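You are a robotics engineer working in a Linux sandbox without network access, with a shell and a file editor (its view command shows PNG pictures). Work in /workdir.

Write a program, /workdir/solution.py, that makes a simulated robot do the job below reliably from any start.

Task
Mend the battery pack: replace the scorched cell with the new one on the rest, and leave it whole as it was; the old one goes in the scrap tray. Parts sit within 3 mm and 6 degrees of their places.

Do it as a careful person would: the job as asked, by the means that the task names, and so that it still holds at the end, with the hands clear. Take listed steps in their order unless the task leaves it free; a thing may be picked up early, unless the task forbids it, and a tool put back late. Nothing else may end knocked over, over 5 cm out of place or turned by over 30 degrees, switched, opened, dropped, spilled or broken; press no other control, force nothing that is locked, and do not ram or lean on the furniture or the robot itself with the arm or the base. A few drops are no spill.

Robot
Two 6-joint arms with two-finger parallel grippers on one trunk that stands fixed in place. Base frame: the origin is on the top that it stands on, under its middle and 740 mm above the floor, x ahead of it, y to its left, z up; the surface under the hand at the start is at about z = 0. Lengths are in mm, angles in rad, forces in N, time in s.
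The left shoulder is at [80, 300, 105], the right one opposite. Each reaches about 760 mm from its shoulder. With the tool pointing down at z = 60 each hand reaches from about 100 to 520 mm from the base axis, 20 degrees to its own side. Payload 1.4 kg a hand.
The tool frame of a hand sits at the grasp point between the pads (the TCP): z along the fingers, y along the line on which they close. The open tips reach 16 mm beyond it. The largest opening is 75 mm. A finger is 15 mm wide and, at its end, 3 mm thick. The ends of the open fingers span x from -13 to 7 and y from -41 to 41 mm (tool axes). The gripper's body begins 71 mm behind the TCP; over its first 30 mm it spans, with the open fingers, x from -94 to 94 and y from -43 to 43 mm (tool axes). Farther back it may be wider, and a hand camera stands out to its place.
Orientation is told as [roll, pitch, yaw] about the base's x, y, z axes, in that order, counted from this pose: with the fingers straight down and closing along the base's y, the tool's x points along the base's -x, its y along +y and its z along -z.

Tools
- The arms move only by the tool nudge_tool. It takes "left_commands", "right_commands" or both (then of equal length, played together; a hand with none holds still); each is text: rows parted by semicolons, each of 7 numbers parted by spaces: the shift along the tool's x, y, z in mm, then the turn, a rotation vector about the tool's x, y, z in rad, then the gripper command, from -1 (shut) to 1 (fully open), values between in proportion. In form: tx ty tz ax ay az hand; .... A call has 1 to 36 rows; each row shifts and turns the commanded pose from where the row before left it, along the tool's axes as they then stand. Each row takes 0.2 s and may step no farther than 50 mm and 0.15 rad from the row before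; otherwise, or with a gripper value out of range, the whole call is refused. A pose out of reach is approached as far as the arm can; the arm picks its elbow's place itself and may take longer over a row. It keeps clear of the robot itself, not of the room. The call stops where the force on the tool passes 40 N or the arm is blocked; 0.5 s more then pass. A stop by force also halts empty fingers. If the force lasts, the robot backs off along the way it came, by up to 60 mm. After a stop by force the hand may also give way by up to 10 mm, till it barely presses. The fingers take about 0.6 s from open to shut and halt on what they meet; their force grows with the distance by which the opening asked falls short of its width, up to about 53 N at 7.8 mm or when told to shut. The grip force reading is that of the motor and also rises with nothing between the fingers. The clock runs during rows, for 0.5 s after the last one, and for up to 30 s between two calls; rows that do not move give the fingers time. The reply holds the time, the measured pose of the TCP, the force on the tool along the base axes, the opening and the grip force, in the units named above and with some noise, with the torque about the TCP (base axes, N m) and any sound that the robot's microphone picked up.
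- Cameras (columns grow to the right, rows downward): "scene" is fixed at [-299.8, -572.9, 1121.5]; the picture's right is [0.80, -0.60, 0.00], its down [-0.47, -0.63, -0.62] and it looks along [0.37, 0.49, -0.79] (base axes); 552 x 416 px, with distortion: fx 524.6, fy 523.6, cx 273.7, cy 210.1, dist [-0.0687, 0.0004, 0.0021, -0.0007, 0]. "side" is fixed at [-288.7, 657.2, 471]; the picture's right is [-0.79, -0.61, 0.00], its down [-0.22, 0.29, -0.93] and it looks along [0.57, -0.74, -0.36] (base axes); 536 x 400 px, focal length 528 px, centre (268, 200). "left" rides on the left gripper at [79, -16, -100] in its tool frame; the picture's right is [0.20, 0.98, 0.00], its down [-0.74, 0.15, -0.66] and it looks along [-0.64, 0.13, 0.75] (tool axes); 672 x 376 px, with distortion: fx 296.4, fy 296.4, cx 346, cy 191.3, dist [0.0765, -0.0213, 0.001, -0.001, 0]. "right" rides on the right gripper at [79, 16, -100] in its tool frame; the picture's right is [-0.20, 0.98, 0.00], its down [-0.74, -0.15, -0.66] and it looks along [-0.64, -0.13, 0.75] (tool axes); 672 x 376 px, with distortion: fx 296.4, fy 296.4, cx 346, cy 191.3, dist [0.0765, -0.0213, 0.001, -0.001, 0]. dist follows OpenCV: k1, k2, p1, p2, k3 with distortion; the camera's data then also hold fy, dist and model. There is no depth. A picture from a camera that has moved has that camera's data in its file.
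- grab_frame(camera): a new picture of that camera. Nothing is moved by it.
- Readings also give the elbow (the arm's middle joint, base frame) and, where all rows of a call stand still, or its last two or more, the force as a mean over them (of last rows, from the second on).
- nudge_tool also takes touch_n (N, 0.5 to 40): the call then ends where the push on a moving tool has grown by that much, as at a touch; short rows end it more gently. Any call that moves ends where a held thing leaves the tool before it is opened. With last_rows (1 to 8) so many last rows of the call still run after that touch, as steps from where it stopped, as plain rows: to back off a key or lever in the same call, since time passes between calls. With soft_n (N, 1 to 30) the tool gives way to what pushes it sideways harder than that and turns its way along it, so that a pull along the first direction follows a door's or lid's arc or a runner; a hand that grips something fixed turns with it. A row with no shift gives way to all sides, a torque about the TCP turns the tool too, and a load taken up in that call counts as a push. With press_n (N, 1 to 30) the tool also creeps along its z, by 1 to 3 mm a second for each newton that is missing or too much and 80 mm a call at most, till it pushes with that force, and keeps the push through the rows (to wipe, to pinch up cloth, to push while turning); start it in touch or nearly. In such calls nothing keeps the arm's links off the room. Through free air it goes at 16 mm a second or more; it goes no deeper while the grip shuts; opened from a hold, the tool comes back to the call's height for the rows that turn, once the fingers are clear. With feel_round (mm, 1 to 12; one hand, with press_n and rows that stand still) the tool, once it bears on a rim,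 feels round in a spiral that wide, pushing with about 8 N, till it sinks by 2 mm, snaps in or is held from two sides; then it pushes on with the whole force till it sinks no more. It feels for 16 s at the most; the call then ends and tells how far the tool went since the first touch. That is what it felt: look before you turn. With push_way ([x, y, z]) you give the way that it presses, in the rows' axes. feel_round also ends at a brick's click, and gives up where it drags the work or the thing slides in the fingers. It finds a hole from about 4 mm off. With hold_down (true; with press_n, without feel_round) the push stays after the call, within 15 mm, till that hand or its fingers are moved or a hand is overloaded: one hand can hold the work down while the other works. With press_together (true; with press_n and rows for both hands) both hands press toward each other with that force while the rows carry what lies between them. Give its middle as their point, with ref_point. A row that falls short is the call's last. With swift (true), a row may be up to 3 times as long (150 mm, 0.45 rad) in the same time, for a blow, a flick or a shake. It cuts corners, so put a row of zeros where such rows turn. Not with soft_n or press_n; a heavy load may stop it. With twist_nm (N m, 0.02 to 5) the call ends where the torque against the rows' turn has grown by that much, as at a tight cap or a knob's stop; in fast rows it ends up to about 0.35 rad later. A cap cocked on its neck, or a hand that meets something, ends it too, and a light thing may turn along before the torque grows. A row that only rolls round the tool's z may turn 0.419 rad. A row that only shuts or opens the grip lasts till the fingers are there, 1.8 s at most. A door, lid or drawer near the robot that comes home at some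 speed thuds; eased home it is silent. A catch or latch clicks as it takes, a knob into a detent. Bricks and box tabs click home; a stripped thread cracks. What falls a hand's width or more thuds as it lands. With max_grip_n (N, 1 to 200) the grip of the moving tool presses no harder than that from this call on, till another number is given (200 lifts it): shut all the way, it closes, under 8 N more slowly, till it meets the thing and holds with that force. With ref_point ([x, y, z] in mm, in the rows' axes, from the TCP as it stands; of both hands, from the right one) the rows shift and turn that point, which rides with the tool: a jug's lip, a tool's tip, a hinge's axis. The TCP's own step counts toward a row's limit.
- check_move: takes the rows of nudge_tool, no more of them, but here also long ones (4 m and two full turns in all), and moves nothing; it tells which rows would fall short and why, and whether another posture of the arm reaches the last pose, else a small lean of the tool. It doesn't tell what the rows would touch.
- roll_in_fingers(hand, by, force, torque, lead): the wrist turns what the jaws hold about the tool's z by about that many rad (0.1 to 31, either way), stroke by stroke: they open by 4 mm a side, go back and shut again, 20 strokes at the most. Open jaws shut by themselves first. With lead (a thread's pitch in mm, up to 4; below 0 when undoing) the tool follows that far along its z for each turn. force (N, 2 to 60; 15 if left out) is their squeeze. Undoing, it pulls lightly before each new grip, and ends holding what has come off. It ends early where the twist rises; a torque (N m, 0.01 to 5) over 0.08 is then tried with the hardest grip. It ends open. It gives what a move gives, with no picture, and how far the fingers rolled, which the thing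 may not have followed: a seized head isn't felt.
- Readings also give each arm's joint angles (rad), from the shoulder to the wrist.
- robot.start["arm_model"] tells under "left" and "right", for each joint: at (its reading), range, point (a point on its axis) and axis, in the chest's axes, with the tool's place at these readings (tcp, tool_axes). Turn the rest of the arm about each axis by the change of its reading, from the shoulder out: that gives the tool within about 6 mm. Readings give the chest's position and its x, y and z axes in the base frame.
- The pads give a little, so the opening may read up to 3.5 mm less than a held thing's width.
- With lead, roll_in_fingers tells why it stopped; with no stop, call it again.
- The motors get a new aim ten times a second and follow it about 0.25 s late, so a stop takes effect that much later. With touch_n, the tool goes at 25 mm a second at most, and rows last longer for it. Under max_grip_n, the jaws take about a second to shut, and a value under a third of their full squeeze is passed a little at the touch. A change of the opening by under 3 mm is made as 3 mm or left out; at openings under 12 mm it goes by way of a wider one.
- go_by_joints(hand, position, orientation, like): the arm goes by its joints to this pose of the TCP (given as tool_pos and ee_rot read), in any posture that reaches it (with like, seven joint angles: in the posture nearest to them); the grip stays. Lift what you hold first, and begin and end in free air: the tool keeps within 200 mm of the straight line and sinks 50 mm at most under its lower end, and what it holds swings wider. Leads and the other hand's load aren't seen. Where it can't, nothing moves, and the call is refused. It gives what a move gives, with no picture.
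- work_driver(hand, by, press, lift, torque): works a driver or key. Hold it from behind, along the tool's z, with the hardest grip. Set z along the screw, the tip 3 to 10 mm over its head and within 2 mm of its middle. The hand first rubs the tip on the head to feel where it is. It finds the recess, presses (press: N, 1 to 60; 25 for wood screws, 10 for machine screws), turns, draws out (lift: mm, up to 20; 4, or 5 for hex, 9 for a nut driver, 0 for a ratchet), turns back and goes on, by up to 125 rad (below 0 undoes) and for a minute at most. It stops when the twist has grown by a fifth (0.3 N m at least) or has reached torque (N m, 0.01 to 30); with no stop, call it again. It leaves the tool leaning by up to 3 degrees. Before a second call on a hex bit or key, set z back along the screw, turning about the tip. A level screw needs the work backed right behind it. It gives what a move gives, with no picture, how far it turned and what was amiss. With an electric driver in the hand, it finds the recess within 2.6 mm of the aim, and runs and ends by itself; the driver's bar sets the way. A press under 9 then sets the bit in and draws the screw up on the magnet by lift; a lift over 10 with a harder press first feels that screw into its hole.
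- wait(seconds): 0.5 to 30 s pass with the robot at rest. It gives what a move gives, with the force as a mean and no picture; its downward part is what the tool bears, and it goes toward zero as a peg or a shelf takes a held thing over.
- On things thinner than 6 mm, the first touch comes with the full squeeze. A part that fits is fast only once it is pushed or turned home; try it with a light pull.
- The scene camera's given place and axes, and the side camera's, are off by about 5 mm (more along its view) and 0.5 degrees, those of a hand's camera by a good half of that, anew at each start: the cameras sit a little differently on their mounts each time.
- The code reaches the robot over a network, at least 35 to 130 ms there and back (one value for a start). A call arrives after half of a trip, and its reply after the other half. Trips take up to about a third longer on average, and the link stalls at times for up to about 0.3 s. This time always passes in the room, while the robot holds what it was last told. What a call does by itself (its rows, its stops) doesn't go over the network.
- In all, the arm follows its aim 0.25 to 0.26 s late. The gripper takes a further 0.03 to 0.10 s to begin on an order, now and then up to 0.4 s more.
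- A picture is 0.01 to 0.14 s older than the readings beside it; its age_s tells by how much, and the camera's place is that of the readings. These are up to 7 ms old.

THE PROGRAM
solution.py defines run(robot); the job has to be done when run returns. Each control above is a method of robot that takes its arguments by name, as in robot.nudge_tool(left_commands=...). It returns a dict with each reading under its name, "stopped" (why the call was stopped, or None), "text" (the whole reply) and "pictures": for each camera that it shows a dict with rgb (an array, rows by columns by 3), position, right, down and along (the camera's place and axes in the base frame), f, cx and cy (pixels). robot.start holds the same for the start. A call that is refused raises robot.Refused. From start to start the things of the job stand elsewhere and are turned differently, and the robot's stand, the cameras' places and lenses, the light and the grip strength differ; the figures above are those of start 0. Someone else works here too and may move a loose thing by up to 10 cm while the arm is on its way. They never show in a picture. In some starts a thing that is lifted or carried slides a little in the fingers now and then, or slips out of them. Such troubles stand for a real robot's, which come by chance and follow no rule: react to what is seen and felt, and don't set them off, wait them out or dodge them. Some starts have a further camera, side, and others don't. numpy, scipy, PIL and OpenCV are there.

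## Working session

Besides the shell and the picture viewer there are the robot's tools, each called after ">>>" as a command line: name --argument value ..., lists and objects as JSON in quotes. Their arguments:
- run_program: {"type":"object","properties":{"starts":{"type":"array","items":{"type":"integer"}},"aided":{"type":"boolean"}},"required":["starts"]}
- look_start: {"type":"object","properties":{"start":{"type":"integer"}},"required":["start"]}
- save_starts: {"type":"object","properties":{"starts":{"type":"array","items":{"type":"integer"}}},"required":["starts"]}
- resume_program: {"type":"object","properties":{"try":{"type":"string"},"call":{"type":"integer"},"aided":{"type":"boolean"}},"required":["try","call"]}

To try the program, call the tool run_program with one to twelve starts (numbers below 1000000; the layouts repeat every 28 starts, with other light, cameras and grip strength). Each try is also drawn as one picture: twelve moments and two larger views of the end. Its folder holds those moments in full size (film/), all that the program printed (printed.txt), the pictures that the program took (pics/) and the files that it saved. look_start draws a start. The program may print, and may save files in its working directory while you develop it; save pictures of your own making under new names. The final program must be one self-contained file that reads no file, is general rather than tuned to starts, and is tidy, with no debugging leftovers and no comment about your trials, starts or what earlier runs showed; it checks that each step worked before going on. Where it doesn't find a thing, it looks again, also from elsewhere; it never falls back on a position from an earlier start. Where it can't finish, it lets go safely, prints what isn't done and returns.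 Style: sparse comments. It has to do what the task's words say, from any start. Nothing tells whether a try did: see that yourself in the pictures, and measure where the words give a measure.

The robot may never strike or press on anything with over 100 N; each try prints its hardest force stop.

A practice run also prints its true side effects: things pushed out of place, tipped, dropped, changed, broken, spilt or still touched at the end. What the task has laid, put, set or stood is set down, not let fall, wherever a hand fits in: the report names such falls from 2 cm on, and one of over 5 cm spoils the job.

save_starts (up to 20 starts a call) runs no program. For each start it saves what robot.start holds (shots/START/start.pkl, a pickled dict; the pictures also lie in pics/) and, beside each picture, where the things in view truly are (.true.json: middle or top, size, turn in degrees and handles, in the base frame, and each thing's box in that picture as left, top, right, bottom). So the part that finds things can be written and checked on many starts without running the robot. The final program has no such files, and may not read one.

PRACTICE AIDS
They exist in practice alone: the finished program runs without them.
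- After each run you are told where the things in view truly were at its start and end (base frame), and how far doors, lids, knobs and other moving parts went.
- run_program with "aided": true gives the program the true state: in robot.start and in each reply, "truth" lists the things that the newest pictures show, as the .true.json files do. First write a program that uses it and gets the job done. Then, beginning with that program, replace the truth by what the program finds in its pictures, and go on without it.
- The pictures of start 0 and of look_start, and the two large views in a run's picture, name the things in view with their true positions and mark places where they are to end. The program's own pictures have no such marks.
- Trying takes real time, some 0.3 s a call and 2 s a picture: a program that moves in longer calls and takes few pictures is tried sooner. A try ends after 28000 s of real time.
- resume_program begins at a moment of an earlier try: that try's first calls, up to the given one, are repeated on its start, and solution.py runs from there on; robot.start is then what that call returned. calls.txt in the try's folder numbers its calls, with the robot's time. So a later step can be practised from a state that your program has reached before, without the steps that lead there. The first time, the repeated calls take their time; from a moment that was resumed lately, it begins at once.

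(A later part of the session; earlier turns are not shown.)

View /workdir/v/a.png

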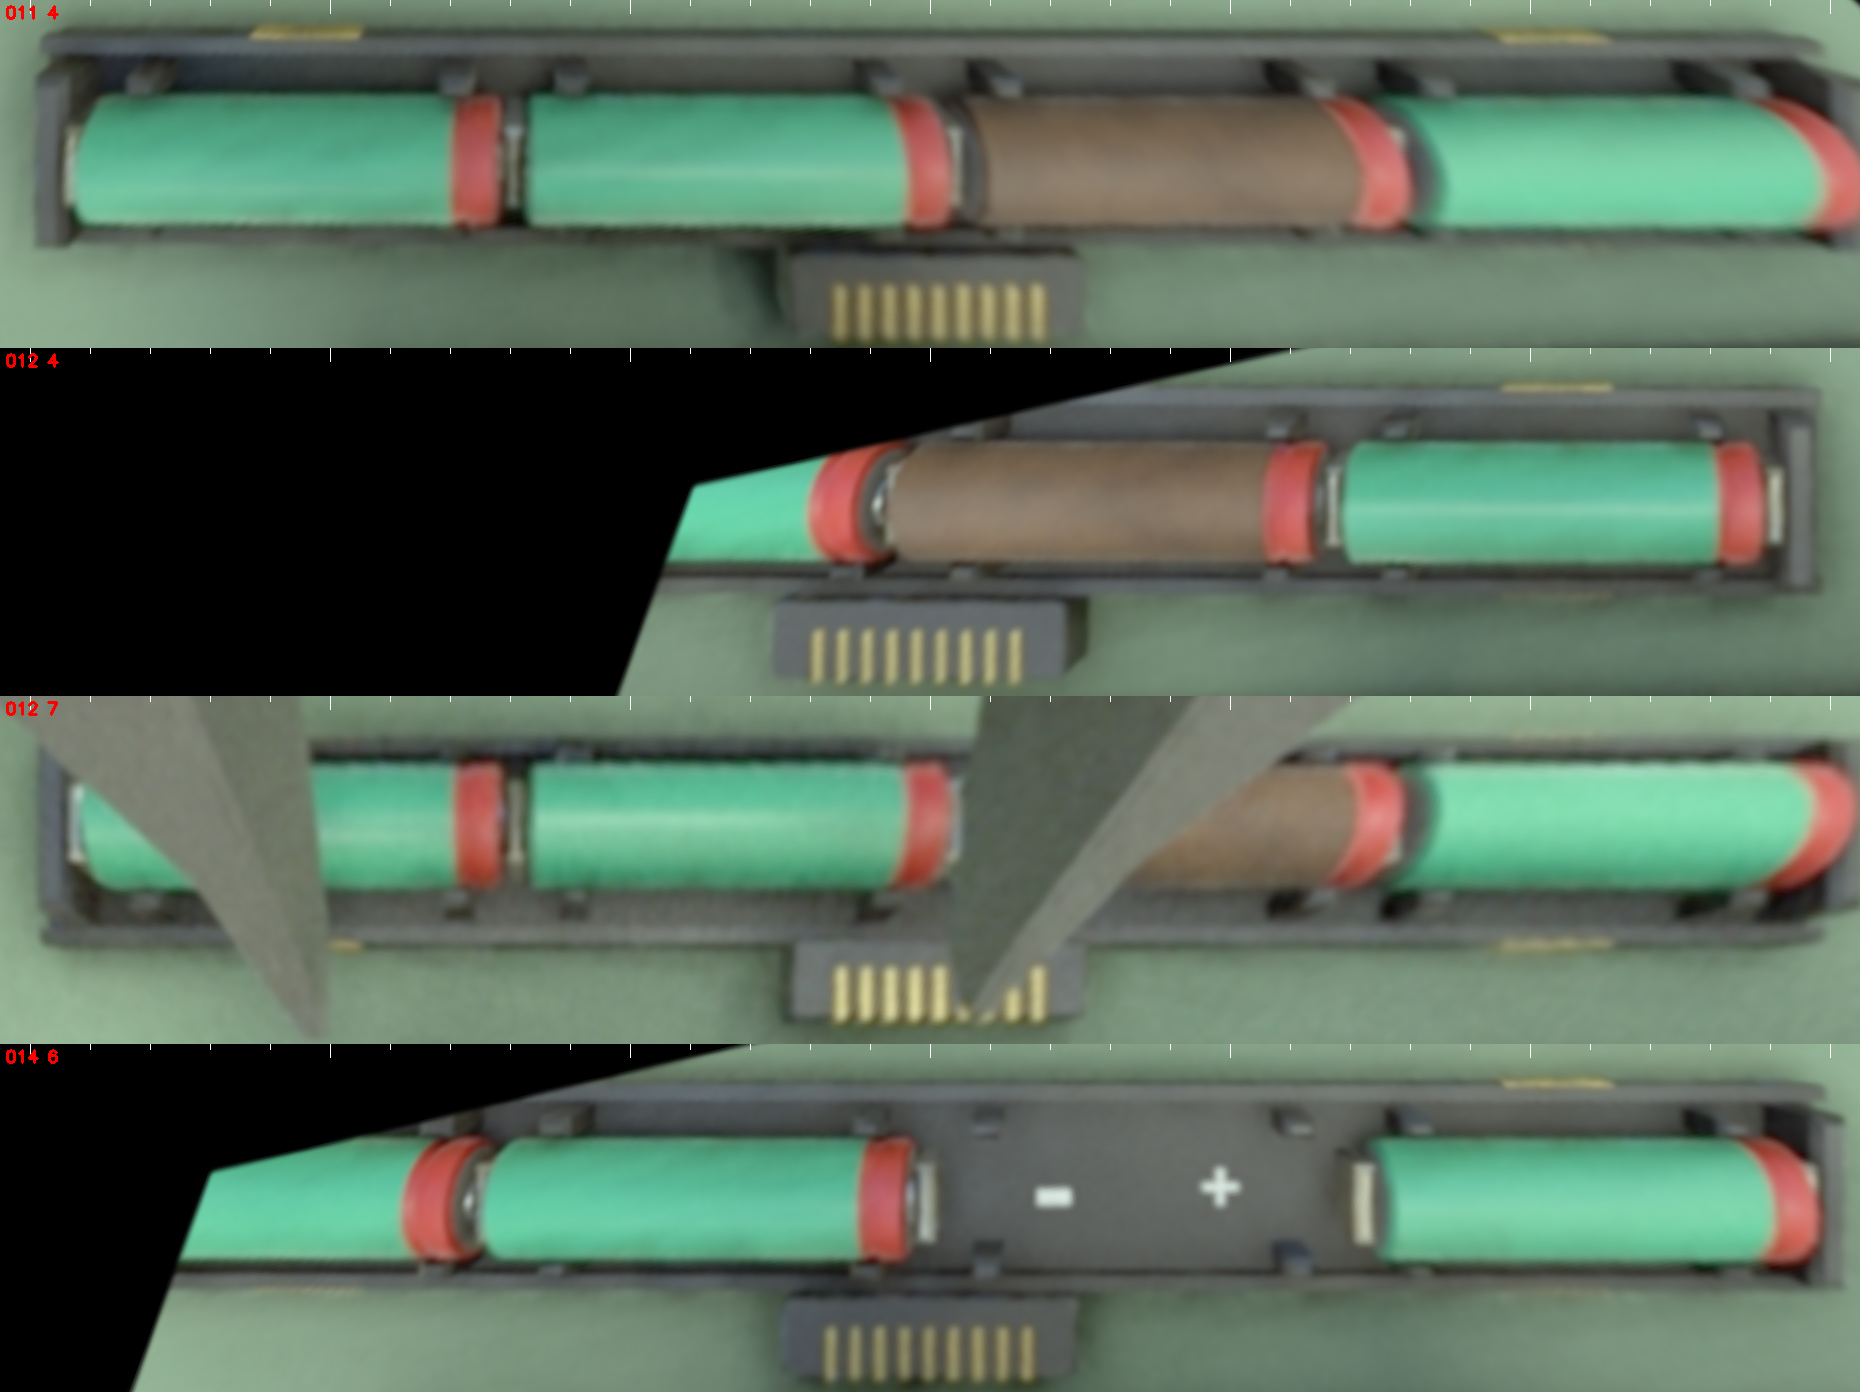

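```bash
cd /workdir; ls; ls src dev; wc -l src/*; cat src/a_base.py src/b_arm.py
```

```text
dev
pics
runs
shots
solution.py
src
start0
truth.txt
v
dev:
data.py
e1.py
e10.py
e11.py
e12.py
e13.py
e14.py
e15.py
e2.py
e3.py
e4.py
e5.py
e6.py
e7.py
e8.py
e9.py
exp.py
f1.py
f2.py
f3.py
g1.py
g2.py
g3.py
geo.py
h1.py
h2.py
h3.py
h4.py
h5.py
h6.py
h7.py
h8.py
id1.py
id2.py
id3.py
k1.py
kin.py
lib0.py
mont.py
off.py
pics.py
plot.py
sph.py
t1.pkl
t1.py
t2.pkl
t2.py
t3.py
t4.py
truth.py
vis0.py

src:
a_base.py
b_arm.py
c_view.py
d_parts.py
e_scene.py
  117 src/a_base.py
  187 src/b_arm.py
  102 src/c_view.py
   89 src/d_parts.py
  332 src/e_scene.py
  827 total
"""Replaces the scorched cell of a battery pack, using both arms and their hand cameras."""
import itertools

import cv2
import numpy as np
from scipy import ndimage
from scipy.spatial.transform import Rotation

X, Y, Z = 0, 1, 2


class Setback(Exception):
    """A step did not work, but may be tried again."""


# ---------------------------------------------------------------- geometry

def shift(x=0.0, y=0.0, z=0.0):
    T = np.eye(4)
    T[:3, 3] = x, y, z
    return T


def turn(axis, angle):
    T = np.eye(4)
    i, j = (axis + 1) % 3, (axis + 2) % 3
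    T[i, i] = T[j, j] = np.cos(angle)
    T[j, i] = np.sin(angle)
    T[i, j] = -T[j, i]
    return T


def inverse(T):
    out = np.eye(4)
    out[:3, :3] = T[:3, :3].T
    out[:3, 3] = -T[:3, 3] @ T[:3, :3]
    return out


def apply(T, points):
    return np.asarray(points) @ T[:3, :3].T + T[:3, 3]


def twist(v):
    T = shift(*v[:3])
    T[:3, :3] = cv2.Rodrigues(np.array(v[3:], float))[0]
    return T


def offset(A, B):
    """The shift and rotation vector that lead from pose A to pose B, in A's axes."""
    D = inverse(A) @ B
    return np.r_[D[:3, 3], Rotation.from_matrix(D[:3, :3]).as_rotvec()]


def raised(T, height):
    return shift(z=height) @ T


def heading(T):
    return np.arctan2(T[1, 0], T[0, 0])


def norm(v):
    return np.linalg.norm(v, axis=-1)


# ---------------------------------------------------------------- kinematics

DOWN = turn(Y, np.pi)
TO_TOOL = shift(166.3, 0, -44) @ turn(Y, np.pi / 2)
AXES = Z, Y, Y, Y, Z, X
LINKS = [shift(20), shift(z=264), shift(245, 0, 60), shift(74), shift()]
LOWER = np.array([-2.3, -1.53, -1.53, -1.53, -1.53, -2.05])
UPPER = np.array([2.3, 2.05, 1.48, 1.53, 1.53, 2.05])


def chain(side, q):
    """The frames of the six joints and of the tool."""
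    frames = [shift(60, 300 * side, 105) @ turn(Z, q[0])]
    for link, axis, angle in zip(LINKS, AXES[1:], q[1:]):
        frames.append(frames[-1] @ link @ turn(axis, angle))
    return frames + [frames[-1] @ TO_TOOL]


def forward(side, q):
    return chain(side, q)[-1]


def jacobian(side, q, point=(0, 0, 0)):
    frames = chain(side, q)
    axes = np.array([F[:3, axis] for F, axis in zip(frames, AXES)])
    levers = apply(frames[-1], point) - [F[:3, 3] for F in frames[:6]]
    return np.vstack([np.cross(axes, levers).T, axes.T])


def backward(side, T):
    wrist = T @ inverse(TO_TOOL)
    w = wrist[:3, 3] - [60, 300 * side, 105]
    swing = np.arctan2(w[1], w[0])
    M = turn(Z, -swing) @ wrist
    pitch = np.arctan2(-M[2, 0], M[0, 0])
    out, up = np.hypot(w[0], w[1]) - 20 - 74 * np.cos(pitch), w[2] + 74 * np.sin(pitch)
    reach = np.hypot(out, up)
    cosine = (264 ** 2 + reach ** 2 - 245 ** 2 - 60 ** 2) / (2 * 264 * reach)
    if abs(cosine) > 1:
        return None
    shoulder = np.arctan2(out, up) - np.arccos(cosine)
    forearm = np.arctan2(264 * np.cos(shoulder) - up, out - 264 * np.sin(shoulder)) + np.arctan2(60, 245)
    return np.array([swing, shoulder, forearm - shoulder, pitch - forearm,
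                     np.arcsin(np.clip(M[1, 0], -1, 1)), np.arctan2(-M[1, 2], M[1, 1])])


def joint_room(q):
    return min((q - LOWER).min(), (UPPER - q).min())


# ---------------------------------------------------------------- moving a soft arm

STIFFNESS = np.array([80, 80, 80, 10, 10, 10]) * 1e3
FRICTION = np.array([7, 22, 19, 18, 20, 13]) * 1e-3
BACKLASH = np.array([2.7, 0.5, 0.0, 1.0, 2.0, 2.0]) * 1e-3
# An arm's calibration: joint offsets, posture-bound joint errors, backlash, base pose, camera mount.
OFFSETS, DRIFT, SLACK, BASE, MOUNT = (slice(i, i + 6) for i in range(0, 30, 6))
CALIBRATION_SPREAD = np.r_[[0.02] * 3, [0.06] * 3, np.array([1.2, 1.5, 1.5, 4, 3, 2]) * 1e-3, [8e-4] * 6,
                           [5] * 3, [0.012] * 3, [2, 2, 3], [0.006] * 3]
FINGER = np.array([(-3, 1.5, 9, 7), (-5, 3, -5, 11), (-8, 6, -22, 15), (-12, 10, -45, 21), (-38, 6, -50, 17),
                   (-15, 12, -65, 24), (-68, 8, -66, 22)])
PALM = np.array([(-20, 18, -85, 30), (-20, -18, -85, 30), (-68, 18, -87, 32), (-68, -18, -87, 32),
                 (-42, 0, -125, 36), (-40, 0, -157, 36), (79, -16, -112, 26), (30, -8, -115, 15)])
LIMBS = [(4, np.array([(5, 0, 50, 43)])), (3, np.array([(-5, 0, 22, 55)])),
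         (2, np.array([(195, 0, 60, 38), (145, 0, 60, 38), (95, 0, 60, 38), (45, 0, 50, 42), (0, 0, 0, 48)]))]
JOINT_SETS = [list(s) for n in range(1, 7) for s in itertools.combinations(range(6), n)]


def read_pose(reply, name):
    roll, pitch, yaw = reply[name + '_ee_rot']
    return shift(*reply[name + '_tool_pos']) @ turn(Z, yaw) @ turn(Y, pitch) @ turn(X, roll) @ DOWN


def spheres(side, q, width):
    """Centres and radii that cover the arm, fingers first."""
    frames = chain(side, q)
    hand = np.vstack([FINGER + [0, width / 2, 0, 0], (FINGER + [0, width / 2, 0, 0]) * [1, -1, 1, 1],
                      PALM * [1, side, 1, 1]])
    return np.vstack([np.c_[apply(frames[i], balls[:, :3]), balls[:, 3]] for i, balls in [(6, hand)] + LIMBS])


class Arm:
    def __init__(self, robot, name, side):
        self.robot, self.name, self.side = robot, name, side
        self.calibration = np.zeros(30)
        self.lead = np.array([FRICTION, -FRICTION])
        self.gap = np.zeros(6)
        self.q = self.aim = self.read_joints(robot.start)
        self.width = self.opening = robot.start[name + '_gripper_width']
        self.sounds, self.gain = '', np.ones(3)
        picture = robot.start['pictures'][name]
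        u, _, v = np.linalg.svd(np.array([picture[k] for k in ('right', 'down', 'along')]).T)
        camera = shift(*picture['position'])
        camera[:3, :3] = u @ v
        self.mount = inverse(forward(side, self.q)) @ camera

    def read_joints(self, reply):
        r, s = reply[self.name + '_joint angles'], self.side
        q = np.array([-s * r[0], r[1], r[3] - np.pi / 2, r[4], s * (r[5] - np.pi / 2), -s * r[6]])
        T = forward(s, q)
        weights = np.repeat([1 / 0.15, 1 / 0.001], 3)
        error = (offset(T, read_pose(reply, self.name)).reshape(2, 3) @ T[:3, :3].T).ravel() * weights
        J = jacobian(s, q) * weights[:, None]
        return q + np.linalg.solve(J.T @ J + np.eye(6) / 0.0006 ** 2, J.T @ error)

    def refresh(self, reply):
        q = self.read_joints(reply)
        self.gap = np.clip(self.gap + (q - self.q) / BACKLASH.max(), -1, 1)
        self.q, self.width = q, reply[self.name + '_gripper_width']
        self.sounds += str(reply.get('heard') or '')

    def bias(self, gap=None, change=0):
        c = self.calibration + change
        return c[OFFSETS] + c[DRIFT] - (BACKLASH + c[SLACK]) * (self.gap if gap is None else gap)

    def pose(self, q=None, gap=None, change=0):
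        """Where the tool truly is at the joint readings q."""
        base = twist((self.calibration + change)[BASE])
        return base @ forward(self.side, (self.q if q is None else q) + self.bias(gap, change))

    def joints(self, T):
        """The joint readings that put the tool at T, or None."""
        q = backward(self.side, inverse(twist(self.calibration[BASE])) @ T)
        return None if q is None else q - self.bias()

    def send(self, aims, still=1):
        rows, grip = [], np.clip(self.opening / 37.5 - 1, -1, 1)
        for aim in aims:
            aim = np.clip(aim, LOWER, UPPER)
            step = offset(forward(self.side, self.aim), forward(self.side, aim))
            count = int(max(norm(step[:3]) / 42, norm(step[3:]) / 0.13)) + 1
            poses = [forward(self.side, q) for q in np.linspace(self.aim, aim, count + 1)]
            rows += [offset(a, b) for a, b in zip(poses, poses[1:])]
            self.aim = aim
        rows += [np.zeros(6)] * still
        for i in range(0, len(rows), 36):
            text = '; '.join(' '.join('%.5f' % v for v in (*row, grip)) for row in rows[i:i + 36])
            reply = self.robot.nudge_tool(**{self.name + '_commands': text})
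            self.refresh(reply)
            if reply['stopped'] or 'out of reach' in reply['text']:
                self.aim = self.q
                raise Setback('the %s arm was held up' % self.name)

    def reset_aim(self):
        """Makes the robot's commanded pose known again; needs free air."""
        T = forward(self.side, np.clip(self.q, LOWER, UPPER))
        angles = Rotation.from_matrix((T @ DOWN)[:3, :3]).as_euler('xyz')
        try:
            self.refresh(self.robot.go_by_joints(hand=self.name, position=T[:3, 3].tolist(),
                                                 orientation=angles.tolist()))
            self.aim = backward(self.side, T)
        except self.robot.Refused:
            self.aim = self.q

    def grip(self, opening):
        self.opening = opening
        self.send([], still=3)

    def leading(self, way):
        """How far the aim has to lead each joint to move it up, down or, at way 0, not at all."""
        return self.lead.mean(0) + way * (self.lead[0] - self.lead[1]) / 2

    def learn_lead(self, way, extra=0):
        for j in np.flatnonzero(way):
            row = int(way[j] < 0)
            seen = np.clip((self.aim - self.q + extra)[j] * way[j], 0, 2.5 * FRICTION[j]) * way[j]
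            self.lead[row, j] += 0.35 * (seen - self.lead[row, j])

    def follow(self, path, pace=30, free=True):
        """Runs through joint waypoints at about `pace` mm a row."""
        path = np.array([self.q] + list(path))
        poses = [forward(self.side, q) for q in path]
        steps = np.array([offset(a, b) for a, b in zip(poses, poses[1:])])
        along = np.r_[0, np.cumsum(np.maximum(norm(steps[:, :3]), 280 * norm(steps[:, 3:])) + 1e-6)]
        count = np.arange(int(along[-1] / pace) + 3) + 1
        speed = np.minimum(1, np.minimum(count / 2.5, count[::-1] / 4))
        marks = np.cumsum(speed) / speed.sum() * along[-1]
        stops = np.array([np.interp(marks, along, joint) for joint in path.T]).T
        rates = np.diff(stops, axis=0, prepend=[self.q])
        ways = np.clip(rates / (0.08 * abs(rates).max(1, keepdims=True) + 1e-4), -1, 1)
        self.send(stops + self.leading(ways))
        way = np.trunc(ways[-1])
        self.gap = np.where(way != 0, way, self.gap)
        if free and along[-1] > 10:
            self.learn_lead(way)

    def line(self, goal, pace=20, free=True):
        start = self.pose()
        step = offset(start, goal)
        path = [self.joints(start @ twist(step * t)) for t in np.linspace(0, 1, int(norm(step[:3]) / 8) + 2)[1:]]
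        if any(q is None for q in path):
            raise Setback('a pose is out of reach')
        self.follow(path, pace, free)

    def settle(self, goal, tolerance, points=((0, 0, 0),), tries=5):
        """Trims single joints till the given tool points are in place; the others rest on their friction."""
        def error():
            T = self.pose()
            spin = T[:3, :3] @ offset(T, goal)[3:]
            return (apply(goal, points) - apply(T, points)) * [1, 1, 0.4], spin * 25

        for _ in range(tries):
            gaps, spin = error()
            if max(norm(gaps).max(), norm(spin)) < tolerance:
                return True
            blocks = [jacobian(self.side, self.q + self.bias(), p) for p in points]
            J = np.vstack([b[:3] * [[1], [1], [0.4]] for b in blocks] + [blocks[0][3:] * 25])
            wanted = np.r_[gaps.ravel(), spin]
            options = []
            for chosen in JOINT_SETS:
                step = np.zeros(6)
                step[chosen] = np.linalg.lstsq(J[:, chosen], wanted, rcond=None)[0]
                noise = np.sum((J[:, chosen] * 0.0007) ** 2) + np.sum((J * step * 0.12) ** 2)
                options.append((np.sum((wanted - J @ step) ** 2) + noise, step))
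            step = min(options, key=lambda option: option[0])[1]
            way, before = np.sign(step), self.q
            step += abs(way) * (way - self.gap) * (BACKLASH + self.calibration[SLACK])
            self.send([self.q + step + self.leading(way) - way * 0.001])
            self.learn_lead(way, way * 0.002 * (way * (self.q - before) < 0.0007))
        gaps, spin = error()
        return max(norm(gaps).max(), norm(spin)) < tolerance

    def dip(self, depth, rows=3):
        """Goes down by the shoulder alone, which is more repeatable than a move of all joints."""
        way = np.eye(6)[1]
        step = way * depth / -jacobian(self.side, self.q)[2, 1]
        self.send([self.q + self.leading(way) + step * t for t in np.linspace(0, 1, rows + 1)])

    def pushing(self, q, force):
        """The aim at which the tool, held up at q, pushes upward with that force."""
        give = jacobian(self.side, q)[2] * force / STIFFNESS
        return q + self.leading(0) + give + 0.5 * FRICTION * np.clip(give / 0.02, -1, 1)

    def push(self, force, q=None, rows=3):
        self.send(np.linspace(self.aim, self.pushing(self.q if q is None else q, force), rows + 1)[1:])
```

```bash
cd /workdir; cat src/c_view.py src/d_parts.py
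```

```text
# ---------------------------------------------------------------- pictures

TABLE, DARK, YELLOW, WHITE, TEAL, RED, BROWN, HIDDEN = range(8)
PALETTE = np.array([[90, 125, 90], [55, 52, 58], [205, 160, 60], [200, 195, 190],
                    [50, 160, 115], [170, 50, 50], [100, 65, 50]], np.float32)
SHADING = np.array([0.17, 0.17, 0.4, 0.1, 0.4, 0.4, 0.3])
WIDTH, HEIGHT, FOCUS = 672, 376, 296.4
CENTRE = np.array([335.5, 187.5])
# Outlines of the fingers and the gripper's body in the right camera, shut and fully open, from the centre.
HAND_OUTLINES = [
    ([(-5, -40), (-1, -39), (12, -3), (75, 81), (85, 109), (85, 190), (-10, 190), (-10, 157), (-10, 57), (-8, -16)],
     [(79, -57), (86, -55), (112, -20), (233, 70), (251, 97), (200, 190), (120, 190), (120, 157), (97, 57), (80, -31)]),
    ([(-3, -40), (-7, -39), (-20, -1), (-75, 89), (-100, 190), (5, 190), (5, 135), (0, -16)],
     [(-81, -25), (-87, -24), (-105, 14), (-185, 99), (-230, 190), (-60, 190), (-62, 135), (-73, -1)]),
    ([(-95, 139), (20, 128), (80, 122), (135, 117), (155, 190), (-100, 190)],
     [(-225, 159), (-20, 133), (0, 159), (155, 157), (155, 190), (-230, 190)])]


def project(points):
    return points[..., :2] / np.maximum(points[..., 2:], 1.0) * FOCUS + CENTRE


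def rays(pixels):
    return np.concatenate([(pixels - CENTRE) / FOCUS, np.ones_like(pixels[..., :1])], -1)


def tones(rgb):
    """Two hues and, with less weight, the brightness."""
    r, g, b = np.moveaxis(np.log(rgb + 6), -1, 0)
    return np.stack([g - r, g - b, 0.3 * np.log(rgb.mean(-1) + 6)], -1)


def contrast(first, second):
    """The mix of red, green and blue that tells two colours apart best, however they are shaded."""
    shades = PALETTE[[first, second]] * SHADING[[first, second], None]
    return np.linalg.solve(shades.T @ shades + 20 ** 2 * np.eye(3), PALETTE[second] - PALETTE[first])


TONES = tones(PALETTE)
CONTRASTS = np.array([[contrast(a, b) for b in range(HIDDEN)] for a in range(HIDDEN)])


class View:
    """A hand camera's picture, undistorted, evened out by the table's colour and sorted into colours."""

    def __init__(self, picture, arm):
        self.arm, self.q, self.gap, self.width = arm, arm.q, arm.gap, arm.width
        lens = np.array([[picture['f'], 0, picture['cx'] - 0.5],
                         [0, picture.get('fy', picture['f']), picture['cy'] - 0.5], [0, 0, 1]])
        pinhole = np.array([[FOCUS, 0, CENTRE[0]], [0, FOCUS, CENTRE[1]], [0, 0, 1]])
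        maps = cv2.initUndistortRectifyMap(lens, np.array(picture.get('dist', [0] * 5), float), None, pinhole,
                                           (WIDTH, HEIGHT), cv2.CV_32FC1)
        raw = np.asarray(picture['rgb'], np.float32)
        rgb = cv2.GaussianBlur(cv2.remap(raw, *maps, cv2.INTER_LINEAR), (0, 0), 0.7)
        self.border = cv2.remap(np.ones(raw.shape[:2], np.float32), *maps, cv2.INTER_LINEAR) < 0.99
        r, g, b = np.moveaxis(rgb, -1, 0)
        green = (g > 1.06 * r) & (g < 1.9 * r) & (g > 1.08 * b) & (g > 30)
        if green.mean() > 0.04:
            arm.gain = PALETTE[TABLE] / np.median(rgb[green], 0)
        self.rgb = (rgb * arm.gain).astype(np.float32)
        smooth = tones(cv2.GaussianBlur(self.rgb, (0, 0), 0.8))
        self.colours = np.argmin([norm(smooth - tone) for tone in TONES], 0).astype(np.uint8)
        self.colours[(self.colours == TABLE) & (smooth[..., 0] < 0.17)] = WHITE

    def hide(self, spheres, slip):
        """Blanks out the own hand, displaced by `slip` pixels, and spheres given in the camera's axes."""
        mask = self.border.astype(np.uint8)
        for shut, wide in HAND_OUTLINES:
            outline = np.add(shut, np.subtract(wide, shut) * self.width / 75) * [-self.arm.side, 1]
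            cv2.fillPoly(mask, [np.int32(np.round(outline + CENTRE + slip))], 1)
        mask = cv2.dilate(mask, np.ones((7, 7), np.uint8))
        for *centre, radius in spheres:
            if centre[2] > radius and norm(centre[:2]) < 2.5 * centre[2]:
                stretch = (norm(centre) / centre[2]) ** 0.5
                cv2.circle(mask, project(np.array(centre)).astype(int).tolist(),
                           int(FOCUS * (radius + 2) / centre[2] * stretch), 1, -1)
        self.colours[mask > 0] = HIDDEN

    def colour_at(self, pixels):
        u, v = np.moveaxis(np.round(pixels), -1, 0)
        inside = (u >= 2) & (u < WIDTH - 2) & (v >= 2) & (v < HEIGHT - 2)
        return np.where(inside, self.colours[(v * inside).astype(int), (u * inside).astype(int)], HIDDEN)

    def crossings(self, pixels, normals, sides, reach):
        """Along each normal, the best places where the expected two colours meet, and how well they do."""
        steps = np.arange(-2 * reach - 6, 2 * reach + 7) / 2
        lines = (pixels[:, None] + steps[:, None] * normals[:, None]).astype(np.float32)
        rgb = cv2.remap(self.rgb, lines, None, cv2.INTER_LINEAR, borderMode=cv2.BORDER_REPLICATE)
        slope = np.einsum('nsk,nk->ns', rgb[:, 7:-3] - rgb[:, 3:-7], CONTRASTS[sides[:, 0], sides[:, 1]]).clip(0)
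        before, here, after = slope[:, :-2], slope[:, 1:-1], slope[:, 2:]
        tone, (first, second) = tones(rgb), TONES[sides.T][:, :, None]
        apart = second - first
        low, high = tone[:, 1:-11], tone[:, 11:-1]
        change = np.sum((high - low) * apart, -1) / norm(apart) ** 2
        misfit = np.maximum(norm(low - first), norm(high - second)) / norm(apart)
        score = np.clip(4 * change - 1, 0, 1) * np.clip(3 - 3 * misfit, 0, 1) * ((here >= before) & (here > after))
        score *= (self.colour_at(lines[:, 6:-6]) != HIDDEN) * here / ndimage.maximum_filter1d(here + 1e-6, 9, 1)
        places = steps[6:-6] + 0.25 * (before - after) / np.minimum(before - 2 * here + after, -1e-6)
        best = np.argsort(-score, 1)[:, :4]
        return np.take_along_axis(places, best, 1), np.take_along_axis(score, best, 1)


# ---------------------------------------------------------------- parts

class Solid:
    """A box, or a rod along x, of one colour, with points and directions along its edges."""

    def __init__(self, colour, xs, ys, zs, rod=False):
        self.colour, self.rod = colour, rod
        self.low, self.high = np.sort(np.array([xs, ys, zs], float)).T
        self.middle, self.half = (self.low + self.high) / 2, (self.high - self.low) / 2
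        self.hull = np.array(list(itertools.product(xs, ys, zs)) * 2, float)
        points, ways = [], []
        if rod:
            angles = np.arange(16) * np.pi / 8
            ring = np.c_[0 * angles, np.cos(angles), np.sin(angles)]
            points = [[x, 0, 0] + self.middle * [0, 1, 1] + ring * self.half[1] for x in xs]
            ways = [np.cross([1, 0, 0], ring)] * 2
            self.hull = np.vstack(points)[::2]
        for axis in () if rod else np.flatnonzero(self.half > 1.4):
            for corner in self.hull[:8]:
                if corner[axis] == self.low[axis] and (self.half[Z] > 0.2 or corner[Z] == self.high[Z]):
                    points.append(self.along(corner, axis))
                    ways.append(0 * points[-1] + np.eye(3)[axis])
        self.points, self.ways = np.vstack(points), np.vstack(ways)

    def along(self, point, axis):
        count = int(2 * (2 * self.half[axis]) ** 0.65)
        line = np.tile(point, (count, 1))
        line[:, axis] = np.linspace(self.low[axis] + 1, self.high[axis] - 1, count)
        return line

    def edges(self, eye):
        _, y, z = eye - self.middle
        if not self.rod or np.hypot(y, z) <= self.half[1]:
            return self.points, self.ways
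        angles = np.arctan2(z, y) + np.array([-1, 1]) * np.arccos(self.half[1] / np.hypot(y, z))
        sides = np.vstack([self.along(self.middle + self.half * [0, np.cos(a), np.sin(a)], X) for a in angles])
        return np.vstack([self.points, sides]), np.vstack([self.ways, 0 * sides + [1, 0, 0]])

    def depths(self, eye, ways):
        """How far along each ray from the eye the solid is met."""
        ends = (np.array([self.low, self.high])[..., None] - eye[:, None]) / (ways + 1e-12)
        enter, leave = ends.min(0), ends.max(0)
        if self.rod:
            start, square = (eye - self.middle)[1:], ways[1] ** 2 + ways[2] ** 2 + 1e-12
            nearest = -(start @ ways[1:]) / square
            chord = nearest ** 2 - (start @ start - self.half[1] ** 2) / square
            chord = np.sign(chord) * np.sqrt(abs(chord))
            enter[1:], leave[1:] = nearest - chord, nearest + chord
        enter = enter.max(0)
        return np.where((enter <= leave.min(0)) & (enter > 0), enter, np.inf)


def both(half):
    return -half, half


def cell_solids(colour):
    return [Solid(colour, (-32.5, 26.5), both(9), both(9), True), Solid(RED, (26.5, 32.5), both(9.1), both(9.1), True)]


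SHELL = [Solid(DARK, both(148), both(17), (0, 3)), Solid(DARK, both(148), (14, 17), (0, 6)),
         Solid(DARK, both(148), (-17, -14), (0, 6)), Solid(DARK, (141, 144.5), both(13.5), (0, 16)),
         Solid(DARK, (-144.5, -141), both(13.5), (0, 16))]
PLUG = [Solid(DARK, both(23.8), (17.5, 29.9), (0, 9.4)), Solid(YELLOW, both(17.7), (21, 30.3), (3, 9.7))]
LID = [Solid(DARK, both(148), both(17), both(9.5)), Solid(WHITE, both(35.3), both(12.25), (9.5, 9.8))]
CLIP = [Solid(YELLOW, both(9.15), both(20.45), (10.7, 13.3))] + [
    Solid(YELLOW, both(9.15), (17.3 * s, 20.45 * s), (-13, 13.3)) for s in (-1, 1)]
TRAY = [Solid(RED, both(57), both(42), (0, 4))] + [
    Solid(RED, xs, ys, (2, 28)) for s in (-1, 1)
    for xs, ys in (((57 * s, 60 * s), both(43)), (both(58), (42 * s, 45 * s)))]
LID_SEAT = shift(z=15.5)
CLIP_SEATS = [shift(x, 0, 15) for x in (-104, 104)]
BAYS = [shift(x, 0, 12) for x in (-103.5, -34.5, 34.5, 103.5)]


class Part:
    """A rigid thing whose parent is the table (None), another part or an arm."""

    def __init__(self, name, solids, marks=(), rests=(np.eye(4),), blur=1.0, play=1.0):
        self.name, self.solids, self.marks, self.rests = name, solids, marks, rests
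        self.blur, self.play = blur, np.array(play)
        self.parent = self.local = self.seen = None
        self.hull = np.vstack([solid.hull for solid in solids])

    def resting(self, T):
        """The pose T, moved up or down onto the table."""
        return raised(T, -apply(T, self.hull)[:, 2].min())
```

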